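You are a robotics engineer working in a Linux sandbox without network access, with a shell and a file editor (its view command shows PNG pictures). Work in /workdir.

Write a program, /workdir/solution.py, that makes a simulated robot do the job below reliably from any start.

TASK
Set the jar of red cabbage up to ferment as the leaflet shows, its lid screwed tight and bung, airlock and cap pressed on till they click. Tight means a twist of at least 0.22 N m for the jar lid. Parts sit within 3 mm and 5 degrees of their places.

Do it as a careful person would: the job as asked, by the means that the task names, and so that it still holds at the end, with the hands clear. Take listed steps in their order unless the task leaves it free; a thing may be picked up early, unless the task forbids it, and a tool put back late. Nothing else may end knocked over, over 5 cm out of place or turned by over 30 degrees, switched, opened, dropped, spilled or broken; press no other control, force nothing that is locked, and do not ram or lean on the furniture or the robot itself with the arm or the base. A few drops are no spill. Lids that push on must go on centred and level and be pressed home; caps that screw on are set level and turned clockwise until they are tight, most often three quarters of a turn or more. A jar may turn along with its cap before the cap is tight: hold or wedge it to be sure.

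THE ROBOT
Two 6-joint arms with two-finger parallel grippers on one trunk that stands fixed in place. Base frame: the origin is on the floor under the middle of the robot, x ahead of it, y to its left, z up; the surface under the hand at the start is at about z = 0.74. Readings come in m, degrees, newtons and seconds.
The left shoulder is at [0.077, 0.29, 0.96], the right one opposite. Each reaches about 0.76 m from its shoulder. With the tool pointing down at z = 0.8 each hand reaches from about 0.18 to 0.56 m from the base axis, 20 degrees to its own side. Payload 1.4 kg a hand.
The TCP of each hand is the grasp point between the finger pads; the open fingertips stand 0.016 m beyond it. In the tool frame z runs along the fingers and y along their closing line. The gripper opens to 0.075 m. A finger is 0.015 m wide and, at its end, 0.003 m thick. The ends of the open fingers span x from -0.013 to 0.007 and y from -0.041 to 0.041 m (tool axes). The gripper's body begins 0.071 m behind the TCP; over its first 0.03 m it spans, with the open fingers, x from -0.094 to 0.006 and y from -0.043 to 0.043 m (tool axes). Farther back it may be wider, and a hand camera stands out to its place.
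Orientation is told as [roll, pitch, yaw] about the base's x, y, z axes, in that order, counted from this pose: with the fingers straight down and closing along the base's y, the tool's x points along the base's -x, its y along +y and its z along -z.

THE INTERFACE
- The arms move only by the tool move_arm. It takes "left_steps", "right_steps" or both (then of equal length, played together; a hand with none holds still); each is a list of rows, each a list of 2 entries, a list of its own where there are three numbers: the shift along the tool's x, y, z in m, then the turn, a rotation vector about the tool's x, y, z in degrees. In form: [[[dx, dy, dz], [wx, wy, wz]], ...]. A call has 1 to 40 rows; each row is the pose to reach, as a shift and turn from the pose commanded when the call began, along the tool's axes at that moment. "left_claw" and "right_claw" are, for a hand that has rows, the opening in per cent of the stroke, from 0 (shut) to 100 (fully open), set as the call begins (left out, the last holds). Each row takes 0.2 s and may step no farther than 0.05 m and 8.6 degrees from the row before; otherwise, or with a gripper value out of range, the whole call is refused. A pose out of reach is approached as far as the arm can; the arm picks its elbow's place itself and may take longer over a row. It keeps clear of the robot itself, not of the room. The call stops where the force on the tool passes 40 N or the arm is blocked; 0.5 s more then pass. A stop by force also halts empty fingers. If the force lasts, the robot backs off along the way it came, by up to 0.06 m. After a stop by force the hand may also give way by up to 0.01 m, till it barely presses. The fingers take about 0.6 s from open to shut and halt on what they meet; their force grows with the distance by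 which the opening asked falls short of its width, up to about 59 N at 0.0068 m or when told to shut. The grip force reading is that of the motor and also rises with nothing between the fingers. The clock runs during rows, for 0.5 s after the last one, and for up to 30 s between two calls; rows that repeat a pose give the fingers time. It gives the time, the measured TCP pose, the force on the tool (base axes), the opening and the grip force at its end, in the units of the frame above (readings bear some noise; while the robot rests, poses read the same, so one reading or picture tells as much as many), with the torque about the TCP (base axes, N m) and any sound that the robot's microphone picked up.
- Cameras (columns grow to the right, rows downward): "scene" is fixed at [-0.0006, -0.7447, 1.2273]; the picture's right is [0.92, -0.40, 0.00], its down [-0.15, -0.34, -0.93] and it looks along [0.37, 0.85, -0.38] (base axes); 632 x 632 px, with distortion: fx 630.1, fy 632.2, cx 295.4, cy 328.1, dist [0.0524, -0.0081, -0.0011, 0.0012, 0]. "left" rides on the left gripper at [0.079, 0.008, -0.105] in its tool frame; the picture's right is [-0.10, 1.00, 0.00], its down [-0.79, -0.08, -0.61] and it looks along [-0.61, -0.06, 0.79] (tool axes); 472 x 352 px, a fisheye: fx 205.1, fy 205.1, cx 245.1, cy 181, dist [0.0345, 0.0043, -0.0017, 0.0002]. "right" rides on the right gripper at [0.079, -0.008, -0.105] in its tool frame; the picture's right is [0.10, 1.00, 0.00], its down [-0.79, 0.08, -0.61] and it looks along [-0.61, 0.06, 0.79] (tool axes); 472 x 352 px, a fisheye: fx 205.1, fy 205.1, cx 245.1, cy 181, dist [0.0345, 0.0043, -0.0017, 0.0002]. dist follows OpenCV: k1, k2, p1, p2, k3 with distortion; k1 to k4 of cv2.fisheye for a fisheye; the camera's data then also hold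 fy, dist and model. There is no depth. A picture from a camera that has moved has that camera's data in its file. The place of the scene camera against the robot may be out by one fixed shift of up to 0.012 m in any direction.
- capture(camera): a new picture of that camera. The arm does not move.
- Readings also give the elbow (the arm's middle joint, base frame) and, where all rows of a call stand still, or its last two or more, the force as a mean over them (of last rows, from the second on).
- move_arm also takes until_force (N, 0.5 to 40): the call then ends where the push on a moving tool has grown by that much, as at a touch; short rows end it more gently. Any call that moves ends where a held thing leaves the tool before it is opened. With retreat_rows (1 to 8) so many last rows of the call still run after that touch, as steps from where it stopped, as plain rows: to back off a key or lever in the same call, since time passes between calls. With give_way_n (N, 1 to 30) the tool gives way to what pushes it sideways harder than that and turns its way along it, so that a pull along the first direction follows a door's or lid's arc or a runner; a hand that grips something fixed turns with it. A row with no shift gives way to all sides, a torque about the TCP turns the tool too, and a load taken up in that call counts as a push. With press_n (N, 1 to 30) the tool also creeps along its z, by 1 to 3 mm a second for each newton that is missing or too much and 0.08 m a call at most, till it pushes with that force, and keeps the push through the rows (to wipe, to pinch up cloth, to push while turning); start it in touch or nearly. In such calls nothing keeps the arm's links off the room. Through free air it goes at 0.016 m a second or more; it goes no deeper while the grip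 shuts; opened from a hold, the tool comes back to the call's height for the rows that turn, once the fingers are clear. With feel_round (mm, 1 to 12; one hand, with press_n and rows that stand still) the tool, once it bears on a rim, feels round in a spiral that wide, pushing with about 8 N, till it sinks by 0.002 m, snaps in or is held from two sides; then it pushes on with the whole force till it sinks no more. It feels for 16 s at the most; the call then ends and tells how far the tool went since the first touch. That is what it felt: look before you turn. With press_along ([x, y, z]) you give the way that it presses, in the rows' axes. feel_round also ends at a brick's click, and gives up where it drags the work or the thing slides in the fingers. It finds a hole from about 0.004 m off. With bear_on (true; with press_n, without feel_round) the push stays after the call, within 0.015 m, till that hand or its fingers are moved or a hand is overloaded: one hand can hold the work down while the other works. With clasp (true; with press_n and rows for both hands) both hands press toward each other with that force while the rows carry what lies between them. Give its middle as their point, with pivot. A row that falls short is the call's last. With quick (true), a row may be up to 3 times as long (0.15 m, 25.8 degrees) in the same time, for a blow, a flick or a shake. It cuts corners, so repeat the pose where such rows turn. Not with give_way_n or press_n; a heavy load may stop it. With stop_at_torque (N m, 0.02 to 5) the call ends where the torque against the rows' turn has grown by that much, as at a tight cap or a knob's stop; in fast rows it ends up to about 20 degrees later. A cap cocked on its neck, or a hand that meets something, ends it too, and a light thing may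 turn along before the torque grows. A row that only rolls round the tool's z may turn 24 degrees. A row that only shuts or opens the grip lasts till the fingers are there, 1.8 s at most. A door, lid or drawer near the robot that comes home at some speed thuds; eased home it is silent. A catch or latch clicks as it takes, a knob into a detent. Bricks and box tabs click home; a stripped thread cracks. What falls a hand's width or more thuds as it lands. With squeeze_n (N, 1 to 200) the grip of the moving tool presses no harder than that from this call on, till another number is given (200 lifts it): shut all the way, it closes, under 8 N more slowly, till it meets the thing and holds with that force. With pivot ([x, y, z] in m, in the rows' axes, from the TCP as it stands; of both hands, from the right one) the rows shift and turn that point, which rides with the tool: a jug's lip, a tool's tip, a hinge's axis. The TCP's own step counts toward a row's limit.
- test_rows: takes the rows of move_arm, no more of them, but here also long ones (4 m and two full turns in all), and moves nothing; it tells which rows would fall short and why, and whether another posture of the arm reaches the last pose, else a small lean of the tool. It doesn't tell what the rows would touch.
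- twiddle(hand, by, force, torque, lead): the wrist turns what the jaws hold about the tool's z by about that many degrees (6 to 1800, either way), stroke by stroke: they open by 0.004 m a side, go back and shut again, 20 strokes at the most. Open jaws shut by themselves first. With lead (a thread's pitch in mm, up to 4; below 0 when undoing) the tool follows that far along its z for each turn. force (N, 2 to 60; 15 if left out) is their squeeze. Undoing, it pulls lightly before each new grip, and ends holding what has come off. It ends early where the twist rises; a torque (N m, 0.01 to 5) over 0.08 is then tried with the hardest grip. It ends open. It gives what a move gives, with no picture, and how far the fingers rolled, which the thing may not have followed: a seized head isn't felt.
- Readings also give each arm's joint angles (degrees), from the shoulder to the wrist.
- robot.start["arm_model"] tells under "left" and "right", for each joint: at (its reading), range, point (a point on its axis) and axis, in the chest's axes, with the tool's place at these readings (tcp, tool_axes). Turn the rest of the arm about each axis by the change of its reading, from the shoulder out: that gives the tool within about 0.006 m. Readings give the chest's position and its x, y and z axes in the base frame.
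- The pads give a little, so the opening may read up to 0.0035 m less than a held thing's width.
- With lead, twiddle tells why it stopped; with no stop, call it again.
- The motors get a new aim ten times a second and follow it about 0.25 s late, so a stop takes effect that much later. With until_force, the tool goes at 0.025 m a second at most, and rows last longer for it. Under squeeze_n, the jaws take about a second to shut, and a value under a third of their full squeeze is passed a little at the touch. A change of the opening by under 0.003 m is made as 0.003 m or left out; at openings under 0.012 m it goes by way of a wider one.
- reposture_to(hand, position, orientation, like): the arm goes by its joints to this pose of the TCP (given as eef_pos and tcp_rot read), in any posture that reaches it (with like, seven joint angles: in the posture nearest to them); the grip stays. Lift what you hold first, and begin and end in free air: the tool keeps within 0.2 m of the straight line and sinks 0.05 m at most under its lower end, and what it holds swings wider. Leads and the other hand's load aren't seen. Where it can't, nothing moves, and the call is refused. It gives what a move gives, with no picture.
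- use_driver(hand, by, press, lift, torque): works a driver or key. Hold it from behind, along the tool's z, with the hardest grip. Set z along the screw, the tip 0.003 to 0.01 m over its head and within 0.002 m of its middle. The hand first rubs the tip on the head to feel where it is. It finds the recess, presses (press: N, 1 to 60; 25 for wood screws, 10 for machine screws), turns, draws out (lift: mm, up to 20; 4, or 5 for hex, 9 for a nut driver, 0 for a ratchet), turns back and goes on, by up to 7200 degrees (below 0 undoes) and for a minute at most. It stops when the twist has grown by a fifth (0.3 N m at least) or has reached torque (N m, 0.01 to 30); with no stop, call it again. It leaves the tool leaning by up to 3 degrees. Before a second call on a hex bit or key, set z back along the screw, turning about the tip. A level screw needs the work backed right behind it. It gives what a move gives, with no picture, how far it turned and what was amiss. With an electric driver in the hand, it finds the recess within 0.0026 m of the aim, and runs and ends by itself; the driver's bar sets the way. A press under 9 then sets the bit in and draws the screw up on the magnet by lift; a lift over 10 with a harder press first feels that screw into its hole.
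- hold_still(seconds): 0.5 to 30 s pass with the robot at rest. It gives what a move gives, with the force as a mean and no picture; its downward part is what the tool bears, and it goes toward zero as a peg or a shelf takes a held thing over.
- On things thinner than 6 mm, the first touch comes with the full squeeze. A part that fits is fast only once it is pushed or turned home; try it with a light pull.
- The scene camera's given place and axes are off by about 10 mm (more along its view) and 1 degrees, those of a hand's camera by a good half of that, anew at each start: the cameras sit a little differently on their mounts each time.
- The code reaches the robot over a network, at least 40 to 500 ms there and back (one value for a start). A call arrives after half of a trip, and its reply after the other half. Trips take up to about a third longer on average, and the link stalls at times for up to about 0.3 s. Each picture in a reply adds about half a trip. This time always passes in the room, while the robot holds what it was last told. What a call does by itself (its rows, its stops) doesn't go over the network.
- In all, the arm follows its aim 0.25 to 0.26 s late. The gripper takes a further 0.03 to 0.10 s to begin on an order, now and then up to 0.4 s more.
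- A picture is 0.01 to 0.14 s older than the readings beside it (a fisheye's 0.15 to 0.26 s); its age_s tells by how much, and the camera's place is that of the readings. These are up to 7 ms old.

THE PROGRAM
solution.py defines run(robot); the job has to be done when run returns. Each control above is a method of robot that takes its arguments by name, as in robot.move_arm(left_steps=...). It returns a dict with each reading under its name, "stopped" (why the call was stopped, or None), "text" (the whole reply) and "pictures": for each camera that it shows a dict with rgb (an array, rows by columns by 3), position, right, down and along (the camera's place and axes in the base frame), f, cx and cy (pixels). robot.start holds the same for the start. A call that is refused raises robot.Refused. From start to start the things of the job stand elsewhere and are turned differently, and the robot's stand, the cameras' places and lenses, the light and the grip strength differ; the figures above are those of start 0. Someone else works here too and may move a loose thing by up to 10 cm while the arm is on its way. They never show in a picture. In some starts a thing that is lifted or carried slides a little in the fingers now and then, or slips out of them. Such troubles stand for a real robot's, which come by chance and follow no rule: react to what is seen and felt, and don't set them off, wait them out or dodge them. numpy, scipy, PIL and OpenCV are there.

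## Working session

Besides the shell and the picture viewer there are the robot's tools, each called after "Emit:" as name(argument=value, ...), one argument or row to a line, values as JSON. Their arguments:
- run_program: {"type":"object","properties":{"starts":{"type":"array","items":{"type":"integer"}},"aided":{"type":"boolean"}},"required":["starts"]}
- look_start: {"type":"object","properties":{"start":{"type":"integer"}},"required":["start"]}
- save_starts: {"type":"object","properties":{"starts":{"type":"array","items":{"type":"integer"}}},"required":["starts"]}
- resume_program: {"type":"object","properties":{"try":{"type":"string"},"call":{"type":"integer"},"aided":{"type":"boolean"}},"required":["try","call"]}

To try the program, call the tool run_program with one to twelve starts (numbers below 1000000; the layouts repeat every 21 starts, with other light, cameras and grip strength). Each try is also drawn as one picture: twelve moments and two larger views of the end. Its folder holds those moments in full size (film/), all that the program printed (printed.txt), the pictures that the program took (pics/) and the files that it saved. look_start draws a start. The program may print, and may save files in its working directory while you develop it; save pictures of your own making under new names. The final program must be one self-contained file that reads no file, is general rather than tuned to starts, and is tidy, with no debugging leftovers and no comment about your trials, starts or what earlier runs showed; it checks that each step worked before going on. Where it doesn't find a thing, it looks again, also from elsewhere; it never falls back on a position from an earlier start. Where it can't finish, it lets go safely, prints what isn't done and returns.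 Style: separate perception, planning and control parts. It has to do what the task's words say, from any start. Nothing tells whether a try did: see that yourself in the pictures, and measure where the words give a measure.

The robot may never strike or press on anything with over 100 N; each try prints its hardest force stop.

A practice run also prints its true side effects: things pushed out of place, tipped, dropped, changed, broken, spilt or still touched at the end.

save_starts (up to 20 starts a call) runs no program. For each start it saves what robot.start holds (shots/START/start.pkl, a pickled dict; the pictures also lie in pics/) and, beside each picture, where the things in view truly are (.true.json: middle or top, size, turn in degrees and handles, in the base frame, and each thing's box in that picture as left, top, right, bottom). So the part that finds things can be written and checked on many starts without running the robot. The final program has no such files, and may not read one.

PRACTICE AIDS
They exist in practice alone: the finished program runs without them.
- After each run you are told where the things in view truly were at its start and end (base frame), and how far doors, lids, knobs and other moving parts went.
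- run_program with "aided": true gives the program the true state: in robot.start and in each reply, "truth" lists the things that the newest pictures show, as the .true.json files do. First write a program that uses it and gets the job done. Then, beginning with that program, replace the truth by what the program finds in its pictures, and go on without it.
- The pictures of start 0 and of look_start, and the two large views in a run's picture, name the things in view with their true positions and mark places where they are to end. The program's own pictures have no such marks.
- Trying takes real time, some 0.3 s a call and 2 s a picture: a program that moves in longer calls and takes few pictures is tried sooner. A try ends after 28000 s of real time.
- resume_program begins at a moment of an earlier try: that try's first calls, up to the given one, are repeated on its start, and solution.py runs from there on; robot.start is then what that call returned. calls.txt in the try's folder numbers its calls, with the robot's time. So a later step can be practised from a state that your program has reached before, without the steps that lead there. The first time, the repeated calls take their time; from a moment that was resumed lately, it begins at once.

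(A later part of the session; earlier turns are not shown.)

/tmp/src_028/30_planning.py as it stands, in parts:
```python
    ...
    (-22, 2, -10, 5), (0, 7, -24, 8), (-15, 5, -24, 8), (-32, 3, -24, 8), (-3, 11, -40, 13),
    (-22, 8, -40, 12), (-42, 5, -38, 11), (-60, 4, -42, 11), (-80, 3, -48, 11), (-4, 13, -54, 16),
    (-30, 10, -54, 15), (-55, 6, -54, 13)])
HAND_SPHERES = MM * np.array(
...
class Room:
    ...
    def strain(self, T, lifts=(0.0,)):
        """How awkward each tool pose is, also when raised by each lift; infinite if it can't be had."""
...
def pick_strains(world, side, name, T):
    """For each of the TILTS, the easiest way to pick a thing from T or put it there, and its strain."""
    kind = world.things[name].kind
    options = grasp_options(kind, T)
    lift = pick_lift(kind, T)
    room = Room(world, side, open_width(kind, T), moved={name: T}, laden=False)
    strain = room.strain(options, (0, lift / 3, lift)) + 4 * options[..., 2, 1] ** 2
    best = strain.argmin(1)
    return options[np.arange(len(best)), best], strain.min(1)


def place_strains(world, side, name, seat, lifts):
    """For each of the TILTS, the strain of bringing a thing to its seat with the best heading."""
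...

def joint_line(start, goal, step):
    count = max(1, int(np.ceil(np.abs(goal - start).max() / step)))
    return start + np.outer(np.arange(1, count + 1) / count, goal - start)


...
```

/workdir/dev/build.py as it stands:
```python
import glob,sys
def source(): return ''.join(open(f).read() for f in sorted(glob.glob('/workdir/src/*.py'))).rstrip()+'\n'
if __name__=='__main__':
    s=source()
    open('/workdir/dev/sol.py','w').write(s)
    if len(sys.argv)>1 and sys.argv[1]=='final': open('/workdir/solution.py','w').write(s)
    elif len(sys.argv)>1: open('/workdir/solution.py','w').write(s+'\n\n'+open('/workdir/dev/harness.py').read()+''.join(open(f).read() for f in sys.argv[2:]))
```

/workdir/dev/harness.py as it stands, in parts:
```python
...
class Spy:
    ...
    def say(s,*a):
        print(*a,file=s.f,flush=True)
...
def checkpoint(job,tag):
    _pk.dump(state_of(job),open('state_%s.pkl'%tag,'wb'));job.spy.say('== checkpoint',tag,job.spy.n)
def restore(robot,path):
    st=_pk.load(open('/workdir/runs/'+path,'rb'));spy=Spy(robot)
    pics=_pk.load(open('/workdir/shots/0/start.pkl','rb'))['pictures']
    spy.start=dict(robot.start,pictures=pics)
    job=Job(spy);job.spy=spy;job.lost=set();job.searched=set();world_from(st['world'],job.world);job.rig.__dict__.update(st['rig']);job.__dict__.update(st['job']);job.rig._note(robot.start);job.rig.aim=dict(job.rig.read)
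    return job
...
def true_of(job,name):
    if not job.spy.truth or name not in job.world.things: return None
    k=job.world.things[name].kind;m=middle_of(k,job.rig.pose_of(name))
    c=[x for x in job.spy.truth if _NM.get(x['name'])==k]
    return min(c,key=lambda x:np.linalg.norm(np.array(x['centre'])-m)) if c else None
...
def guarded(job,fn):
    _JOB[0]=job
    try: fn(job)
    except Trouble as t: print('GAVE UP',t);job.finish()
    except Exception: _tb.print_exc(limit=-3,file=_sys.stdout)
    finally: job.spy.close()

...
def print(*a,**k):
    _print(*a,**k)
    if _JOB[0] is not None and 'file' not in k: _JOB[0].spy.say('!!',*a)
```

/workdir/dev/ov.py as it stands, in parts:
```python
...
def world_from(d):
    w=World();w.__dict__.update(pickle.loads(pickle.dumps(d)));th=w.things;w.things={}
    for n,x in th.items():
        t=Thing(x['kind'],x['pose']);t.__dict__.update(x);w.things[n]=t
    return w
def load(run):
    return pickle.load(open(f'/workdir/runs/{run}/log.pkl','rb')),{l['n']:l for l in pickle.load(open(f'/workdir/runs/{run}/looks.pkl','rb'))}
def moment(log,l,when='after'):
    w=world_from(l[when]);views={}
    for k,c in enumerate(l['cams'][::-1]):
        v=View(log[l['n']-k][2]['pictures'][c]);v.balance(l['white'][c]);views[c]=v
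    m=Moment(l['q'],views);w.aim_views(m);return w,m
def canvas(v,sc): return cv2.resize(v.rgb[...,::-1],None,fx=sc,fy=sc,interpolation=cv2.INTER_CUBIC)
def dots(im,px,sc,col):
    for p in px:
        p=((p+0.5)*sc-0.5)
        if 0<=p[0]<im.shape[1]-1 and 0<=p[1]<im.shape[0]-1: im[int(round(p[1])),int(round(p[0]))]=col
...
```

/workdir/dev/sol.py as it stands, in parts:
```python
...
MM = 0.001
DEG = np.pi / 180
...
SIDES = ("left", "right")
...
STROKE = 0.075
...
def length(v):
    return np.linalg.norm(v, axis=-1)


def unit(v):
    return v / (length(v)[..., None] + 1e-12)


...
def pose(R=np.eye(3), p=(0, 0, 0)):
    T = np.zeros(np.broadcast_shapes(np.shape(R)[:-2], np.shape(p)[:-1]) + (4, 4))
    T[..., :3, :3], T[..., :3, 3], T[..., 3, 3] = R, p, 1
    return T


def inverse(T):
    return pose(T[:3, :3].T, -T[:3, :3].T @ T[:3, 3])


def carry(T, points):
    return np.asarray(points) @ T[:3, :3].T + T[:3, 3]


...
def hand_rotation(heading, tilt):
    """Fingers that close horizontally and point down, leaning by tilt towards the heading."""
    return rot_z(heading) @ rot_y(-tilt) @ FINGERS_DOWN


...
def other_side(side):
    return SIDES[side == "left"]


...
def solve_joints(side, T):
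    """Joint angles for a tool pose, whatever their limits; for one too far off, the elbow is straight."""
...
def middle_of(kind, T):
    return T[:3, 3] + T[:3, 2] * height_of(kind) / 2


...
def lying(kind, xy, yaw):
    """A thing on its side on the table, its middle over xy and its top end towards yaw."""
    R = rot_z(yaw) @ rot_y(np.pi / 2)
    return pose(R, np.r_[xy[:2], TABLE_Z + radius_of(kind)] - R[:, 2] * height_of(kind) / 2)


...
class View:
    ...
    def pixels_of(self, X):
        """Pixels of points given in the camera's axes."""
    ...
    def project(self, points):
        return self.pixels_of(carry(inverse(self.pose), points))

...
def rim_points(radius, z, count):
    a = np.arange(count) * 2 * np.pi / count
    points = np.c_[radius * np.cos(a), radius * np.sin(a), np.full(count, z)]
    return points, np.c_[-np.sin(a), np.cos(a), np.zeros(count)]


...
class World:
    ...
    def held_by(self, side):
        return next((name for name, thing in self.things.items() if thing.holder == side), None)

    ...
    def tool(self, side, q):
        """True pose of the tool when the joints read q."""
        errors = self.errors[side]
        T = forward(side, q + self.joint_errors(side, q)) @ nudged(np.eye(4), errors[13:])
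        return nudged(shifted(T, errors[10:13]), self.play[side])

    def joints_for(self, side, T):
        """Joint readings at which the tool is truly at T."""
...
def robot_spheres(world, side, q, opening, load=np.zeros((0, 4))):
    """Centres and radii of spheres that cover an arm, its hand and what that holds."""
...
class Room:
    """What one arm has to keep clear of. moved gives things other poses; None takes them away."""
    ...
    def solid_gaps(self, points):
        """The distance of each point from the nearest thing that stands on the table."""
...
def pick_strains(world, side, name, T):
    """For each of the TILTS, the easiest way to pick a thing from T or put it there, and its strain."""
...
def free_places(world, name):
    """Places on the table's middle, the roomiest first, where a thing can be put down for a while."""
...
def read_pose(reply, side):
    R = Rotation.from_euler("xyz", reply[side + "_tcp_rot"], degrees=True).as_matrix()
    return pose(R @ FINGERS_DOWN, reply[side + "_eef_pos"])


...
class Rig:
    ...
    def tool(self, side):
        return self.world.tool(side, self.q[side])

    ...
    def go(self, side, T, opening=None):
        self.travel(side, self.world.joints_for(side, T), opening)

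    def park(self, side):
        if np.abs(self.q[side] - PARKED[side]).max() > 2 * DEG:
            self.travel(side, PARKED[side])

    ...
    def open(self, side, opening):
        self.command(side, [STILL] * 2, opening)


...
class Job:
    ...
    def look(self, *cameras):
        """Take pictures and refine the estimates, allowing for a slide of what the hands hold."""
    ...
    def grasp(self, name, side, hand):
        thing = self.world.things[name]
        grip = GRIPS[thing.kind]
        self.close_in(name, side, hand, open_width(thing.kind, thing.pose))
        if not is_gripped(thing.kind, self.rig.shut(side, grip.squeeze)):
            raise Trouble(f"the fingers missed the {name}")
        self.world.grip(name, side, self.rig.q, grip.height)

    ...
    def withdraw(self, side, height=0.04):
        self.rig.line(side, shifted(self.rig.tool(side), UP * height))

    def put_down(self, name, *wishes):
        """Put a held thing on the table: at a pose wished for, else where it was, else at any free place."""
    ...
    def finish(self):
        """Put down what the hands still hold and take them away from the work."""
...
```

```bash
cd /workdir; grep -n -A22 "^===== cap$" runs/028_start10/trace.txt | cut -c1-200; grep -n -A16 "^===== cap$" runs/028_start14/trace.txt | cut -c1-200;  grep -n -A24 "^===== weight 2$" runs/028_start13/trace.txt | cut -c1-200
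```

```text
715:===== cap
716--- grasp cap right
717-#500 t844 move l n22 d[ 186.9 -114.3 -426.3]  -> p[ 225.2  497.2 1058.7] F[0.3 1.  0.6] M[0.02, -0.03, 0.01] w74.8 g0  
718-#501 t848 move r n17 d[203.9 -97.3 135.9] {'right_claw': 77.33} -> p[ 572.1 -119.5  795. ] F[-0.1 -0.   0.8] M[-0.01, -0.04, 0.02] w58.3 g0  
719-#502 capture right
720-   seen r.cab:21/147 r.jar:75/94 r.lid:58/96 r.bung:23/36 r.cap:142/142 r.airlock:30/75
721-#503 t851 move r n5 d[22.5  4.4 16.3]  -> p[ 571.7 -116.8  770.6] F[ 0.6 -1.4  1.8] M[0.14, 0.1, 0.0] w58.3 g0  
722-#504 capture right
723-   seen r.cab:22/141 r.jar:43/92 r.lid:51/90 r.bung:6/23 r.cap:83/150 r.airlock:12/35
724-#505 t853 move r n4 d[12.6  2.8  8.7]  -> p[ 575.5 -117.1  759.3] F[ 1.1 -3.6  3.5] M[0.45, 0.24, 0.05] w57.8 g0  
725-#506 t854 move r n3 d[ 9.3  5.8 -1.6]  -> p[ 573.  -117.1  757.4] F[ 4.3 -4.7  3.8] M[0.67, 0.44, -0.04] w57.8 g0  
726-#507 t856 move r n3 d[ 3.2  2.3 -0.5]  -> p[ 570.8 -117.   755.5] F[ 3.  -5.9  4.3] M[0.87, 0.33, 0.02] w57.8 g0  
727-#508 t857 move r n3 d[ 1.9  1.6 -0.3]  -> p[ 570.5 -116.9  755.2] F[ 2.  -7.8  5. ] M[1.12, 0.28, 0.04] w57.5 g0  
728-#509 t858 move r n3 d[ 1.7  1.5 -0.3]  -> p[ 569.7 -117.6  754.5] F[ 4.5 -5.5  4.1] M[0.79, 0.54, -0.12] w57.5 g0  
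729-#510 t861 move r n3 d[0. 0. 0.] {'squeeze_n': 20, 'right_claw': 0.0} -> p[ 563.  -114.2  750. ] F[ 2.5 -3.5  3.3] M[0.29, 0.24, -0.06] w40.5 g18  
730-#511 t863 move r n6 d[-23.4   3.9 -24.5]  -> p[ 545.2 -118.2  768.4] F[ 0.3 -5.  -1.7] M[0.42, 0.01, 0.01] w40.5 g18  
731-#512 capture right
732-   slid [0. 0. 0.] 3.999999999999999
733-   seen r.cab:13/113 r.jar:29/73 r.lid:55/89 r.bung:23/34 r.cap:97/107 r.airlock:18/36
734-   held cap true[  20. -100.   24.] tilt5 est[ 19.4 -98.1  22.8] tilt7.3 err[-0.6  1.9 -1.2] inhand [-3.9  0.2  9. ] sd [1.7 0.3 2.7]
735--- bring cap
736-#513 t867 move r n15 d[-175.6   85.9 -234.2]  -> p[ 461.1  -59.2 1061.4] F[-0.4 -0.1 -0.7] M[-0.01, -0.03, 0.02] w40.5 g17  
737-#514 capture right
857:===== cap
858--- grasp cap left
859-#606 t796 move r n27 d[ 169.   112.  -577.8]  -> p[ 226.4 -496.1 1061. ] F[-0.1 -0.1 -0.5] M[0.0, -0.03, 0.0] w74.9 g0  
860-#607 t800 move l n18 d[ 302.9 -397.6   33.1] {'left_claw': 77.33} -> p[ 382.4 -168.6  789.4] F[-1.1  0.8  0.5] M[-0.01, -0.01, 0.02] w58.2 g0  
861-#608 capture left
862-   seen l.cap:140/140
863-#609 t802 move l n5 d[15.5 -0.1 20.1]  -> p[ 381.5 -171.7  763.8] F[-0.1 -0.2  0.7] M[-0.03, -0.01, 0.03] w58.2 g0  
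864-#610 capture left
865-   seen l.cap:66/153
866-!! Fitting the cap: the cap isn't where it was.
867--- recover
868-#611 t803 move l n3 d[-1.7 -0.2  0.8]  -> p[ 381.8 -172.9  764.5] F[-0.8  1.1  0.6] M[-0.03, -0.02, -0.02] w58.2 g0  
869-#612 t805 move l n7 d[-33.2  -2.4 -37.7]  -> p[ 380.7 -172.4  812.6] F[-0.1  0.4 -0.5] M[-0.04, -0.03, -0.02] w58.2 g0  
870-#613 t806 move r n3 d[-1.   0.8 -0.2]  -> p[ 226.8 -496.2 1061.3] F[-0.5  0.6 -0.6] M[-0.02, 0.01, 0.02] w74.9 g0  
871--- scan
872-#614 t810 move l n17 d[  73.4   37.3 -384.3] {'left_claw': 100.0} -> p[ 256.6  116.5 1049.9] F[ 0.5 -0.9  1. ] M[0.0, 0.03, 0.0] w75.0 g0  
873-#615 capture left
164:===== weight 2
165--- tug weight 2
166-#108 t165 move r n27 d[ 334.8 -237.5 -418.7]  -> p[ 225.4 -495.7 1059.8] F[ 0.3 -0.9  0.3] M[0.04, -0.01, -0.02] w59.8 g0  
167-#109 t171 move l n27 d[-280.6  359.2  402.6] {'left_claw': 0.0} -> p[778.  243.2 824.1] F[-3.5  0.2  0.6] M[0.02, 0.01, -0.01] w0.0 g11  
168-#110 capture left
169-   seen l.w2:160/163
170-#111 t173 move l n5 d[ 8.2 29.3 12.5]  -> p[772.2 247.  791.7] F[ 0.9 -0.2  0.3] M[0.01, 0.04, 0.01] w0.0 g11  
171-#112 capture left
172-   seen l.w2:66/164
173-!! Fitting the weight 2: the weight 2 isn't where it was.
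174--- recover
175-#113 t175 move l n3 d[ 0.2 -1.5  0.3]  -> p[773.9 245.9 793.5] F[-2.3  0.1  0.6] M[-0.02, 0.01, -0.01] w0.0 g11  
176-#114 t176 move l n2 d[0. 0. 0.] {'left_claw': 21.33} -> p[774.  245.7 793.5] F[-1.6 -0.2  0.5] M[0.02, 0.02, -0.01] w16.0 g0  
177-#115 t178 move l n7 d[-16.5 -41.7 -25.7]  -> p[775.1 245.5 842.2] F[ 0.4  0.1 -0.5] M[-0.03, -0.01, -0.02] w16.0 g0  
178-#116 t180 move r n3 d[-0.2  0.5  0.4]  -> p[ 225.4 -495.7 1059.8] F[-0.   0.2  0.2] M[-0.01, 0.01, -0.04] w59.8 g0  
179--- scan
180-#117 t185 move l n23 d[ 105.    44.9 -560.4] {'left_claw': 100.0} -> p[ 255.4  118.6 1050. ] F[ 0.5 -0.1  0.3] M[-0.02, -0.03, 0.02] w74.5 g0  
181-#118 capture left
182-#119 t188 move l n9 d[-58.8  78.2  -4.7] {'left_claw': 100.0} -> p[ 353.   109.7 1059.3] F[-1.1  1.  -1.2] M[0.0, 0.0, -0.02] w74.5 g0  
183-#120 capture left
184-#121 t190 move l n10 d[ 30.3 203.2   1.8] {'left_claw': 100.0} -> p[ 390.6  313.2 1048.8] F[1.5 0.1 0.9] M[0.04, 0.01, 0.04] w74.5 g0  
185-#122 capture left
186-#123 t194 move l n12 d[105.2  50.8 -24.7] {'left_claw': 100.0} -> p[ 309.5  400.7 1048.6] F[1.3 0.4 1. ] M[0.0, -0.01, 0.01] w74.5 g0  
187-#124 capture left
188-#125 t196 move l n8 d[  9.3 127.3 -13.1]  -> p[ 222.7  495.4 1061.6] F[0.3 0.8 0.9] M[0.02, 0.0, 0.04] w74.5 g0  
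```

```bash
cd /workdir; python3 dev/ov.py 028_start14 2 0,0,472,352 2 608 610; cp pics/m.png pics/a.png; python3 dev/ov.py 028_start10 2 0,0,472,352 2 502 504; python3 -c "
import cv2,numpy as np
cv2.imwrite('pics/m.png',np.vstack([cv2.imread('pics/a.png'),cv2.imread('pics/m.png')]))"
```

```text
(no output)
```

View /workdir/pics/m.png

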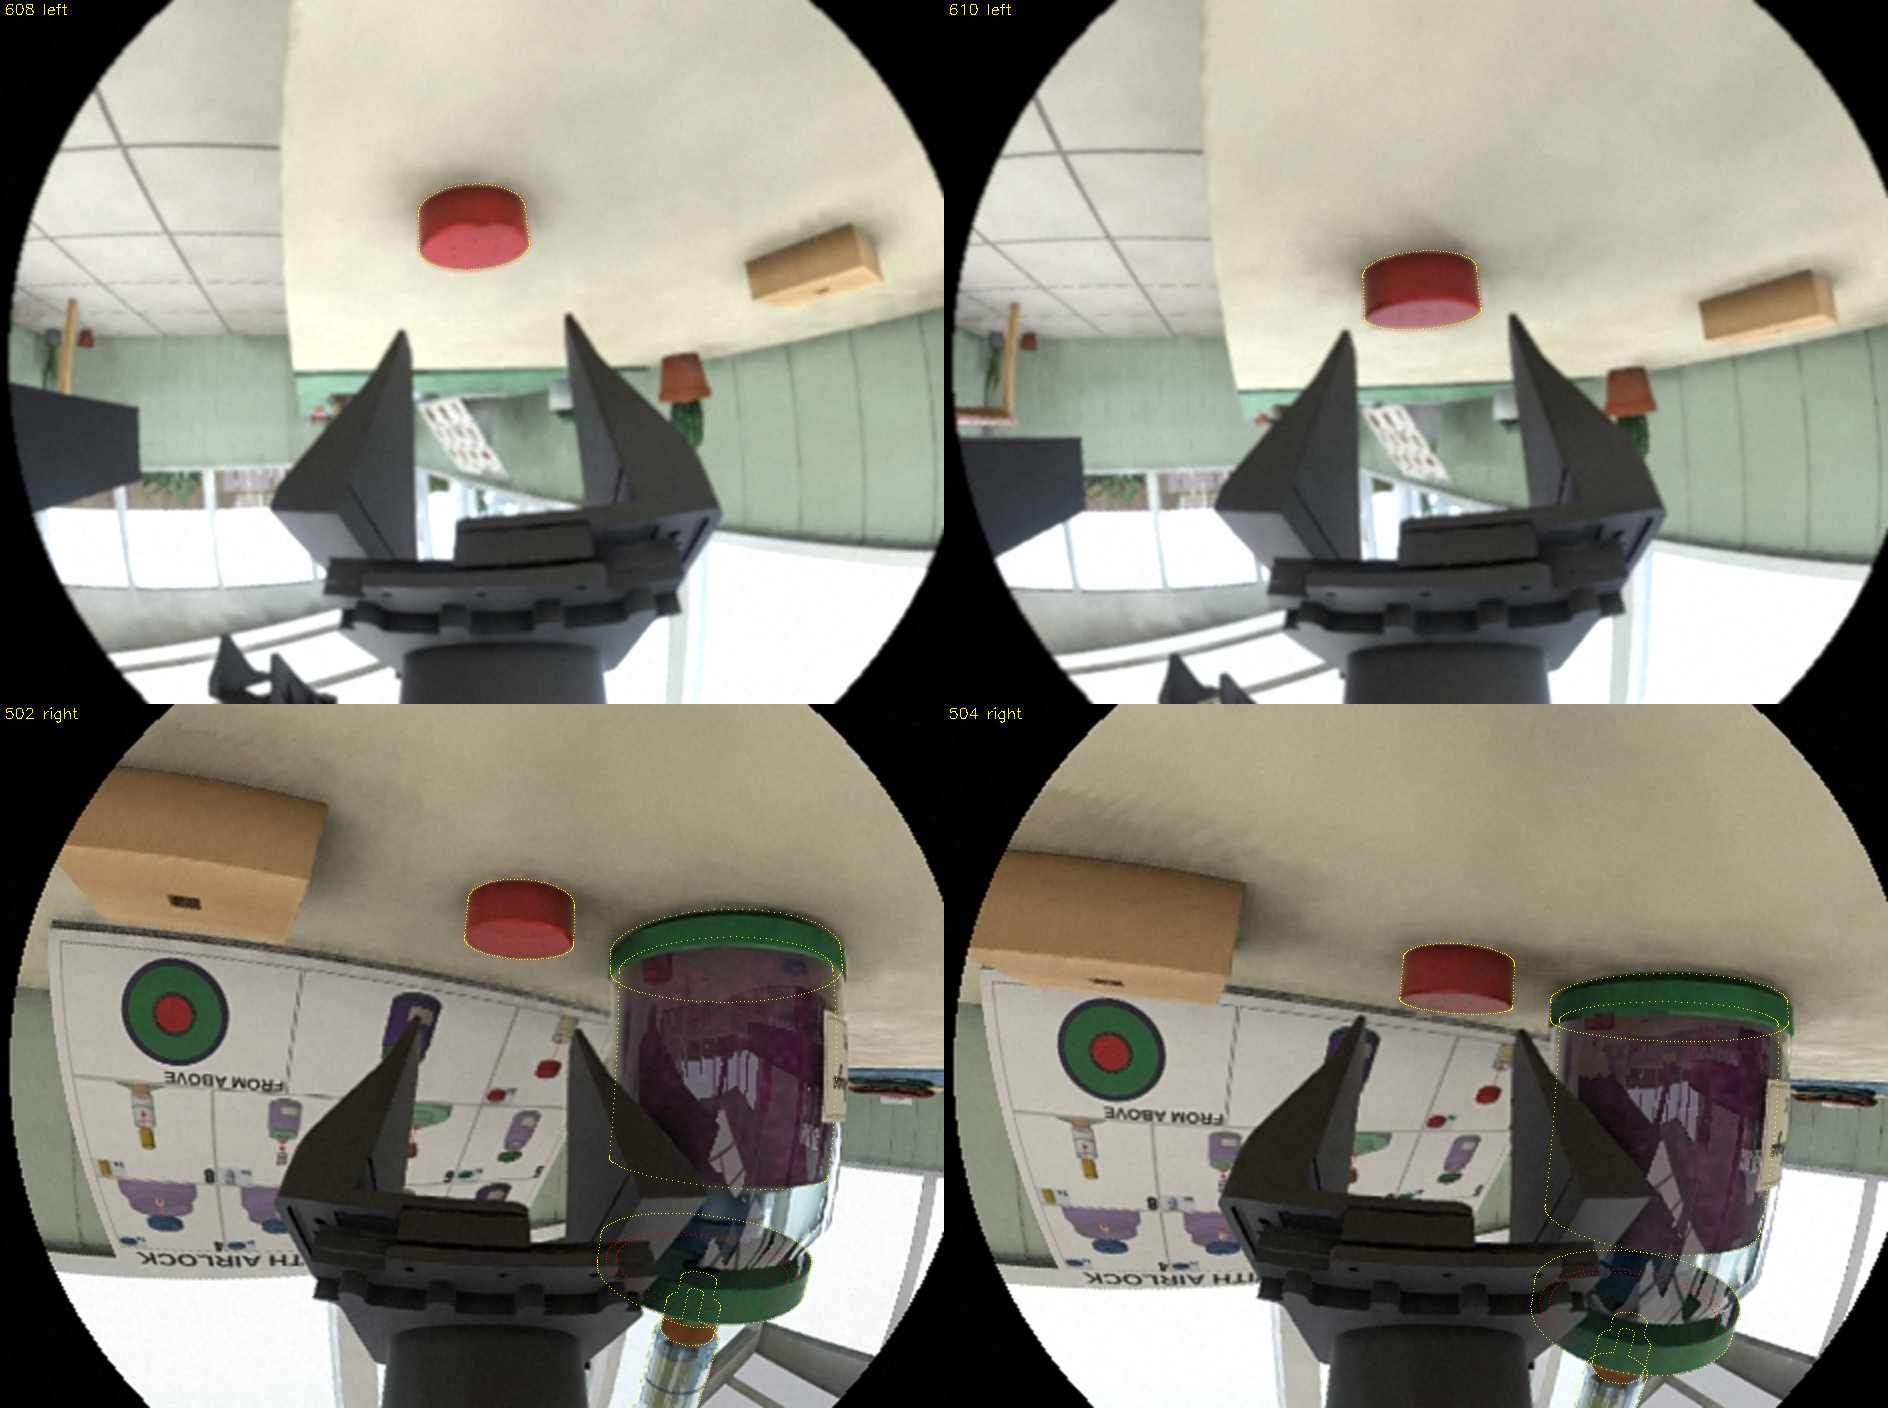

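```bash
cd /workdir; cat > /tmp/a.py <<'E'
import sys;sys.path.insert(0,'/workdir/dev')
from ov import *
log,looks=load('028_start10')
w,m=moment(log,looks[504])
print('jar',w.things['jar'].pose[:3,3])
for n in (501,503,505,506,507,508,509,510,511):
    r=log[n][2];q=solve_joints('right',read_pose(r,'right'));T=w.tool('right',q)
    F=np.array(r.get('right_mean force',r['right_force']));M=np.array(r['right_ft_torque'])
    room=Room(w,'right',0.058,laden=False,moved={'cap':None})
    c,rad=robot_spheres(w,'right',q[None],0.058);g=room.solid_gaps(c)[0]-rad;k=g.argmin()
    J=w.things['jar'].pose
    pts=np.vstack([carry(J,rim_points(r_,z,180)[0]) for r_,z in [(0.0565,z) for z in np.arange(0.01,0.13,0.005)]+[(0.052,0.14),(0.052,0.153)]])
    res=length(np.cross(pts-T[:3,3],F)-M);p=pts[res.argmin()]
    print(n,'gap',g[k]*1000,'sphere',k,carry(inverse(T),c[0,k])*1000,'F',F,'M',M,'best contact',p,res.min(),'in tool',carry(inverse(T),p)*1000,'q',q/DEG)
    loc=carry(inverse(T),pts)*1000
    for z in (-50,-70,-90,-110,-130,-150):
        s=np.abs(loc[:,2]-z)<10
        if n==509 and s.any(): l=loc[s];print('   z',z,'nearest jar point to body axis',l[np.hypot(l[:,0]+44,l[:,1]).argmin()], 'min|y|',l[np.abs(l[:,1]).argmin()])
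E
python3 /tmp/a.py; ls runs/028_start10/film
```

```text
jar [ 0.53 -0.02  0.74]
501 gap 8.27364965287532 sphere 17 [-55.  35. -54.] F [-0.11 -0.04  0.78] M [-0.01 -0.04  0.02] best contact [ 0.56 -0.06  0.87] 0.06913944408433716 in tool [-64.06  52.36 -23.12] q [ 17.5   43.45 101.33 -13.32   8.77   9.49]
503 gap 4.314405363797833 sphere 44 [-78.  28. -76.] F [ 0.59 -1.44  1.81] M [0.14 0.1  0.  ] best contact [ 0.54 -0.07  0.82] 0.02587621056397853 in tool [-29.98  54.72 -32.01] q [ 17.75  47.08 102.2  -18.53   8.87   9.51]
505 gap 5.247177273659393 sphere 44 [-78.  28. -76.] F [ 1.13 -3.58  3.54] M [0.45 0.24 0.05] best contact [ 0.54 -0.07  0.85] 0.03476912755549861 in tool [-61.34  56.31 -59.83] q [ 17.75  49.27 102.59 -22.64   8.25   9.09]
506 gap 4.504992284084838 sphere 44 [-78.  28. -76.] F [ 4.26 -4.72  3.78] M [ 0.67  0.44 -0.04] best contact [ 0.48 -0.    0.8 ] 0.08499750400359914 in tool [-15.46 147.67 -40.67] q [ 17.88  49.24 102.94 -22.57   8.09   9.08]
507 gap 4.34515934558348 sphere 44 [-78.  28. -76.] F [ 3.02 -5.94  4.3 ] M [0.87 0.33 0.02] best contact [0.5  0.03 0.8 ] 0.09541606626899338 in tool [-30.88 161.42 -14.41] q [ 17.97  49.27 103.02 -22.17   7.95   8.55]
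508 gap 3.832129859005995 sphere 44 [-78.  28. -76.] F [ 2.03 -7.85  5.05] M [1.12 0.28 0.04] best contact [0.52 0.04 0.8 ] 0.03424791354020932 in tool [-53.   158.84   3.64] q [ 18.    49.29 102.81 -21.67   7.99   8.85]
509 gap 4.092652349574136 sphere 44 [-78.  28. -76.] F [ 4.55 -5.55  4.06] M [ 0.79  0.54 -0.12] best contact [ 0.55 -0.07  0.87] 0.015878601058997112 in tool [-86.37  50.1  -60.01] q [ 17.94  49.29 102.59 -20.93   8.1    9.11]
   z -50 nearest jar point to body axis [-50.7   52.05 -40.37] min|y| [-81.06  49.06 -42.9 ]
   z -70 nearest jar point to body axis [-60.35  56.07 -60.06] min|y| [-86.37  50.1  -60.01]
   z -90 nearest jar point to body axis [-69.57  62.87 -80.27] min|y| [-105.1    55.87  -81.28]
   z -110 nearest jar point to body axis [ -88.98   72.82 -100.7 ] min|y| [ -88.98   72.82 -100.7 ]
510 gap -0.38850130729207666 sphere 14 [-80.  32. -48.] F [ 2.53 -3.48  3.27] M [ 0.29  0.24 -0.06] best contact [ 0.54 -0.07  0.81] 0.055672712979803446 in tool [-38.76  47.79 -30.73] q [ 18.23  49.38 102.95 -20.19   9.41  10.72]
511 gap -4.26419450927366 sphere 14 [-80.  32. -48.] F [ 0.27 -5.   -1.7 ] M [0.42 0.01 0.01] best contact [ 0.54 -0.07  0.88] 0.026917948486055294 in tool [-89.69  45.28 -60.9 ] q [ 18.65  44.48 102.99 -10.04   9.12  12.34]
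00_0s.png
01_44s.png
02_78s.png
03_113s.png
04_167s.png
05_239s.png
06_299s.png
07_408s.png
08_561s.png
09_729s.png
10_810s.png
11_924s.png
```

```bash
cd /workdir; cat > dev/sph.py <<'E'
import sys;sys.path.insert(0,'/workdir/dev')
from ov import *
ims=[]
for a in sys.argv[1:]:
    run,n=a.split(':');log,looks=load(run);l=looks[int(n)];w,m=moment(log,l)
    hs=[s for s in SIDES if w.held_by(s)][0];v=m.views[other_side(hs)];sc=3
    op=[r[2][hs+'_grip_width'] for r in log[:int(n)] if hs+'_grip_width' in r[2]][-1]
    im=canvas(v,sc);im=np.clip(255*(im/255.)**0.55,0,255).astype(np.uint8);c,rad=robot_spheres(w,hs,m.q[hs],op)
    for p,r in zip(c,rad):
        X=carry(inverse(v.pose),p);a_=unit(np.cross(X,[0,1,0.1]));b_=unit(np.cross(X,a_));t=np.linspace(0,6.28,60)
        dots(im,v.pixels_of(X+r*(np.outer(np.cos(t),a_)+np.outer(np.sin(t),b_))),sc,(0,255,255))
    px=(v.project(carry(w.tool(hs,m.q[hs]),[-0.03,0,-0.07]))*sc).astype(int)
    im=cv2.copyMakeBorder(im,400,400,400,400,0)[px[1]+400-330:px[1]+400+330,px[0]+400-330:px[0]+400+330]
    print(a,'cam in tool',carry(inverse(w.tool(hs,m.q[hs])),v.pose[:3,3]));ims.append(im)
while len(ims)%3: ims.append(ims[0]*0)
cv2.imwrite('/workdir/pics/m.png',np.vstack([np.hstack(ims[i:i+3]) for i in range(0,len(ims),3)]))
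E
cat > /tmp/a.py <<'E'
import sys;sys.path.insert(0,'/workdir/dev')
from ov import *
import glob
for d in sorted(glob.glob('runs/028*')):
    looks=pickle.load(open(d+'/looks.pkl','rb'));last=None
    for l in looks:
        if len(l['cams'])<2: continue
        w=world_from(l['after']);hs=[s for s in SIDES if w.held_by(s)]
        if not hs or w.held_by(hs[0])==last: continue
        hs=hs[0];last=w.held_by(hs);o=other_side(hs)
        print(d[5:]+':%d'%l['n'],last,carry(inverse(w.tool(hs,l['q'][hs])),(w.tool(o,l['q'][o])@w.mounts[o])[:3,3]))
E
python3 /tmp/a.py
```

```text
028_start0:37 grid [-0.   -0.3  -0.05]
028_start0:97 weight 1 [-0.03 -0.3  -0.06]
028_start0:161 weight 2 [-0.01 -0.3  -0.07]
028_start0:200 lid [-0.03 -0.3  -0.05]
028_start0:328 bung [0.02 0.26 0.03]
028_start0:392 airlock [ 0.05 -0.26  0.03]
028_start0:521 float [ 0.04 -0.26  0.02]
028_start0:556 cap [ 0.03 -0.26  0.01]
028_start10:37 grid [-0.02 -0.3  -0.05]
028_start10:106 weight 1 [-0.04  0.3  -0.06]
028_start10:153 weight 2 [-0.03 -0.3  -0.07]
028_start10:195 lid [-0.01 -0.3  -0.05]
028_start10:361 bung [0.02 0.26 0.03]
028_start10:399 airlock [0.05 0.25 0.05]
028_start10:484 float [0.   0.25 0.06]
028_start10:518 cap [-0.03  0.25  0.07]
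028_start11:37 grid [-0.02 -0.3  -0.04]
028_start11:108 weight 1 [-0.03 -0.3  -0.06]
028_start11:138 weight 2 [-0.03 -0.3  -0.06]
028_start11:170 lid [-0.02 -0.3  -0.04]
028_start11:322 bung [ 0.02 -0.26  0.03]
028_start11:359 airlock [ 0.05 -0.26  0.01]
028_start11:448 float [ 0.02 -0.26  0.03]
028_start11:481 cap [ 0.01 -0.26  0.02]
028_start13:38 grid [ 0.01 -0.3  -0.05]
028_start13:78 weight 1 [ 0.04  0.28 -0.11]
028_start13:158 weight 2 [-0.06 -0.3  -0.05]
028_start13:196 lid [-0.04 -0.3  -0.03]
028_start13:328 bung [-0.09  0.29 -0.03]
028_start13:370 airlock [0.09 0.28 0.04]
028_start13:439 float [ 0.04 -0.26  0.03]
028_start13:482 cap [-0.06  0.3  -0.04]
028_start14:37 grid [ 0.05 -0.36 -0.14]
028_start14:90 weight 1 [ 0.02 -0.35 -0.15]
028_start14:133 weight 2 [ 0.04 -0.36 -0.15]
028_start14:191 lid [ 0.05 -0.35 -0.14]
028_start14:364 bung [ 0.09 -0.25 -0.03]
028_start14:416 airlock [-0.04  0.3  -0.01]
028_start14:562 float [ 0.06 -0.31 -0.02]
028_start14:646 cap [ 0.04 -0.31 -0.02]
028_start9:37 grid [ 0.01 -0.3  -0.07]
028_start9:88 weight 1 [ 0.08 -0.26 -0.15]
028_start9:132 weight 2 [-0.04 -0.3  -0.05]
028_start9:187 lid [-0.02 -0.3  -0.05]
028_start9:404 bung [ 0.04 -0.26  0.01]
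```

```bash
cd /workdir; python3 - <<'E'
import re
p='src/30_planning.py';s=open(p).read()
s=s.replace('''    (-22, 8, -40, 12), (-42, 5, -38, 11), (-60, 4, -42, 11), (-80, 3, -48, 11), (-4, 13, -54, 16),
    (-30, 10, -54, 15), (-55, 6, -54, 13)])''','''    (-22, 8, -40, 12), (-42, 7, -38, 12), (-60, 7, -42, 12), (-80, 3, -48, 11), (-4, 13, -54, 16),
    (-30, 12, -55, 16), (-55, 11, -57, 15), (-80, 9, -59, 15)])''')
s=s.replace('''    strain = room.strain(options, (0, lift / 3, lift)) + 4 * options[..., 2, 1] ** 2
    best = strain.argmin(1)''','''    strain = room.strain(options, (0, lift / 3, lift)) + 4 * options[..., 2, 1] ** 2
    able = np.isfinite(strain)
    centres, radii = robot_spheres(world, side, world.joints_for(side, options[able]), room.opening)
    gaps = Room(world, side, room.opening, moved={name: None}).solid_gaps(centres) - radii
    strain[able] += np.exp(-gaps.min(-1) / (7 * MM))
    best = strain.argmin(1)''')
s=s.replace('''def joint_line(start, goal, step):''','''def plan_close_view(world, point, heading):
    """The arm and the tool pose that show a point on the table from close by, looking about along a heading."""
    turn, dip, bearing = np.meshgrid(np.arange(-40, 41, 10) * DEG, np.array([25, 35, 45, 55]) * DEG,
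                                     np.array([0, 10, 20]) * DEG)
    sight = hand_rotation(heading + turn, np.pi / 2 - dip)[..., 2]
    R = hand_rotation(heading + turn, np.pi / 2 - dip - bearing)
    best, plan = np.inf, None
    for side in SIDES:
        room = Room(world, side, STROKE)
        room.margin = 0.012
        options = pose(R, point - 0.17 * sight - R @ world.mounts[side][:3, 3])
        lines = point - sight[..., None, :] * np.arange(0.05, 0.17, 0.02)[:, None]
        hidden = room.solid_gaps(lines).min(-1) < 0.01
        cost = room.strain(options) + 4 * turn ** 2 + 2 * dip ** 2 + np.where(hidden, np.inf, 0)
        if cost.min() < best:
            best, plan = cost.min(), (side, options.reshape(-1, 4, 4)[cost.argmin()])
    return plan


def joint_line(start, goal, step):''')
open(p,'w').write(s)
E
python3 dev/build.py; cat dev/t_plan.py; grep checkpoint runs/028_start0/trace.txt; cat dev/res.py
```

```text
import sys,time,pickle
sys.path.insert(0,'/workdir/dev')
from sol import *
from lay import truth
from t_survey import NM
np.set_printoptions(precision=2,suppress=True,linewidth=190)
def true_world(st):
    w=World();k=0
    for t in truth(st):
        n=NM[t['name']]
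        if n=='weight': k+=1;n='weight %d'%k
        if n=='leaflet':
            continue
        w.put(n,lying('airlock',np.array(t['centre']),t['yaw']*DEG) if n=='airlock' else standing(t['centre']),spread(1,1,1))
    w.free_table=(MAP_X>0.15)&(MAP_X<0.8)
    return w
H={'grid':.10,'weight 1':.103,'weight 2':.119,'lid':.14,'bung':.161,'airlock':.169,'float':.20,'cap':.236}
LF={'grid':(0,.02,.065),'weight 1':(.033,.06),'weight 2':(.017,.045),'lid':(0,.03),'bung':(0,.03),'airlock':(0,.04),'float':(0.02,.065),'cap':(0,.03)}
if __name__=='__main__':
  for st in (list(map(int,sys.argv[1:])) or range(21)):
    w=true_world(st);t0=time.time();out=[]
    if 'jar' not in w.things: print(st,'no jar');continue
    for n in PARTS:
        if n not in w.things: out.append(n+' ?');continue
        f=FITS[n];seat=shifted(w.things['jar'].pose,UP*f.rest)
        p=plan_pick(w,n,shifted(w.things['jar'].pose,UP*f.lowest),np.linspace(0,f.entry+STANDOFF-f.lowest,3))
        if p is None:
            d=plan_tug(w,n);out.append(n[:3]+' DRAG '+str(d and (d.twist,d.side,round(angle_between(d.hand[:3,2],-UP)/DEG),round(np.arcsin(d.hand[2,1])/DEG))))
            if d:
                w.things[n].pose=nudged(d.hand,d.twist)@inverse(d.hand)@w.things[n].pose;p=plan_pick(w,n,shifted(w.things['jar'].pose,UP*f.lowest),np.linspace(0,f.entry+STANDOFF-f.lowest,3))
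        if p is None: out.append('NONE')
        else:
            tilt=angle_between(p.hand[:3,2],-w.things[n].pose[:3,2])/DEG
            out.append('%s %s%.0f%s'%(n[:3],p.side[0],tilt,('' if p.relay is None else ' RELAY')+(' roll%.0f'%(np.arcsin(p.hand[2,1])/DEG) if abs(p.hand[2,1])>0.1 else '')))
        w.things[n].pose=seat
    print(st,'|'.join(out),'%.1fs'%(time.time()-t0),flush=True)
== checkpoint survey 23
== checkpoint grid 53
== checkpoint weight1 113
== checkpoint weight2 185
== checkpoint lid 313
== checkpoint bung 377
== checkpoint airlock 506
== checkpoint float 541
== checkpoint cap 585
def steps(job):
    for name in PARTS[PARTS.index(FROM):]:
        job.spy.say('=====',name)
        job.complete(name);job.spy.say('=====',compare(job,name));checkpoint(job,name.replace(' ',''))
    job.finish()
def run(robot): guarded(restore(robot,STATE),steps)
```

```bash
cd /workdir; cat > dev/x_lay.py <<'E'
STATE='028_start0/state_survey.pkl'
def lay_down(job,name,yaws,flip=False):
    w=job.world;T=w.things[name].pose;best=(np.inf,)
    picks={s:pick_strains(w,s,name,T) for s in SIDES}
    for place in free_places(w,name)[:5]:
        for yaw in yaws:
            spot=lying(w.things[name].kind,place,yaw*DEG)
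            for s in SIDES:
                c=picks[s][1]+pick_strains(w,s,name,spot)[1]
                if c.min()<best[0]: best=(c.min(),s,picks[s][0][c.argmin()],spot)
    job.spy.say('lay',name,best)
    job.grasp(name,best[1],best[2]);job.withdraw(best[1],0.05);job.look(best[1]);job.put_down(name,best[3])
def views(job,name,heads):
    w=job.world;t=w.things[name]
    for h in heads:
        p=plan_close_view(w,middle_of(t.kind,t.pose),h*DEG)
        if p is None: continue
        job.rig.park(other_side(p[0]));job.rig.go(p[0],p[1],STROKE);job.look(p[0]);job.spy.say('view',name,h,job.spy.n,true_of(job,name))
def steps(job):
    views(job,'float',[-60,30])
    lay_down(job,'float',[90,-90,70,-70,110,-110]);checkpoint(job,'laidfloat')
    views(job,'float',[-120,-80,-40,0,40,80,120])
    lay_down(job,'bung',[180,150,-150]);checkpoint(job,'laidbung')
    views(job,'bung',[-60,0,60])
    job.finish()
def run(robot): guarded(restore(robot,STATE),steps)
E
python3 dev/build.py dev dev/x_lay.py
```

```text
(no output)
```

Emit:
resume_program(
  try="028_start0",
  call=23,
  aided=true,
)

```text
start 0: the program ran to its end; ended at 183 s after 58 calls; force stops 0; side effects: none; picture: runs/029_start0/film.png
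truly, at the start (base frame, m): pickling jar middle [0.513, 0.074, 0.815], turned 56.0 degrees; pressing grid middle [0.319, 0.179, 0.763], turned -15.0 degrees; pickle weight middle [0.341, 0.293, 0.748], turned 13.0 degrees; pickle weight middle [0.535, 0.238, 0.748], turned 48.0 degrees; airlock float middle [0.246, 0.07, 0.758], turned -41.0 degrees; jar lid middle [0.524, 0.382, 0.756], turned 165.0 degrees; rubber bung middle [0.426, -0.287, 0.755], turned -81.0 degrees; airlock middle [0.37, 0.044, 0.757], turned -75.0 degrees; airlock cap middle [0.349, -0.17, 0.748], turned -6.0 degrees; airlock stand middle [0.475, -0.08, 0.752], turned -90.0 degrees
truly, at the end (base frame, m): pickling jar middle [0.513, 0.074, 0.815], turned 56.0 degrees; pressing grid middle [0.319, 0.179, 0.763], turned -15.0 degrees; pickle weight middle [0.341, 0.293, 0.748], turned 13.0 degrees; pickle weight middle [0.535, 0.238, 0.748], turned 48.0 degrees; airlock float middle [0.547, -0.228, 0.751], turned 161.0 degrees; jar lid middle [0.524, 0.382, 0.756], turned 165.0 degrees; rubber bung middle [0.519, -0.38, 0.754], turned -90.0 degrees; airlock middle [0.37, 0.044, 0.757], turned -75.0 degrees; airlock cap middle [0.349, -0.17, 0.748], turned -6.0 degrees
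```

```bash
cd /workdir; grep "^view\|checkpoint\|^lay" runs/029_start0/trace.txt | cut -c1-220; python3 dev/ov.py 029_start0 3 170,30,320,180 4 $(grep "^view" runs/029_start0/trace.txt | awk '{print $4}')
```

```text
view float -60 2 {'name': 'airlock float', 'centre': [0.246, 0.07, 0.758], 'size': [0.022, 0.022, 0.036], 'yaw': -41.0, 'tilt': 0, 'foot_top_z': [0.74, 0.776]}
lay float (np.float64(1.166080157280233), 'right', array([[-0.4,  0.9, -0.4,  0.2],
== checkpoint laidfloat 18
view float -120 20 {'name': 'airlock float', 'centre': [0.547, -0.228, 0.751], 'size': [0.022, 0.022, 0.036], 'yaw': 161.0, 'tilt': 90, 'foot_top_z': [0.737, 0.765]}
view float -80 24 {'name': 'airlock float', 'centre': [0.547, -0.228, 0.751], 'size': [0.022, 0.022, 0.036], 'yaw': 161.0, 'tilt': 90, 'foot_top_z': [0.737, 0.765]}
view float -40 26 {'name': 'airlock float', 'centre': [0.547, -0.228, 0.751], 'size': [0.022, 0.022, 0.036], 'yaw': 161.0, 'tilt': 90, 'foot_top_z': [0.737, 0.765]}
view float 0 30 {'name': 'airlock float', 'centre': [0.547, -0.228, 0.751], 'size': [0.022, 0.022, 0.036], 'yaw': 161.0, 'tilt': 90, 'foot_top_z': [0.737, 0.765]}
view float 40 32 {'name': 'airlock float', 'centre': [0.547, -0.228, 0.751], 'size': [0.022, 0.022, 0.036], 'yaw': 161.0, 'tilt': 90, 'foot_top_z': [0.737, 0.765]}
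view float 80 34 {'name': 'airlock float', 'centre': [0.547, -0.228, 0.751], 'size': [0.022, 0.022, 0.036], 'yaw': 161.0, 'tilt': 90, 'foot_top_z': [0.737, 0.765]}
view float 120 36 {'name': 'airlock float', 'centre': [0.547, -0.228, 0.751], 'size': [0.022, 0.022, 0.036], 'yaw': 161.0, 'tilt': 90, 'foot_top_z': [0.737, 0.765]}
lay bung (np.float64(0.3834796318339977), 'right', array([[-0.3, -0.9, -0.2,  0.4],
== checkpoint laidbung 51
view bung -60 53 {'name': 'rubber bung', 'centre': [0.519, -0.38, 0.754], 'size': [0.028, 0.028, 0.03], 'yaw': -90.0, 'tilt': 90, 'foot_top_z': [0.736, 0.771]}
view bung 0 55 {'name': 'rubber bung', 'centre': [0.519, -0.38, 0.754], 'size': [0.028, 0.028, 0.03], 'yaw': -90.0, 'tilt': 90, 'foot_top_z': [0.736, 0.771]}
view bung 60 57 {'name': 'rubber bung', 'centre': [0.519, -0.38, 0.754], 'size': [0.028, 0.028, 0.03], 'yaw': -90.0, 'tilt': 90, 'foot_top_z': [0.736, 0.771]}
```

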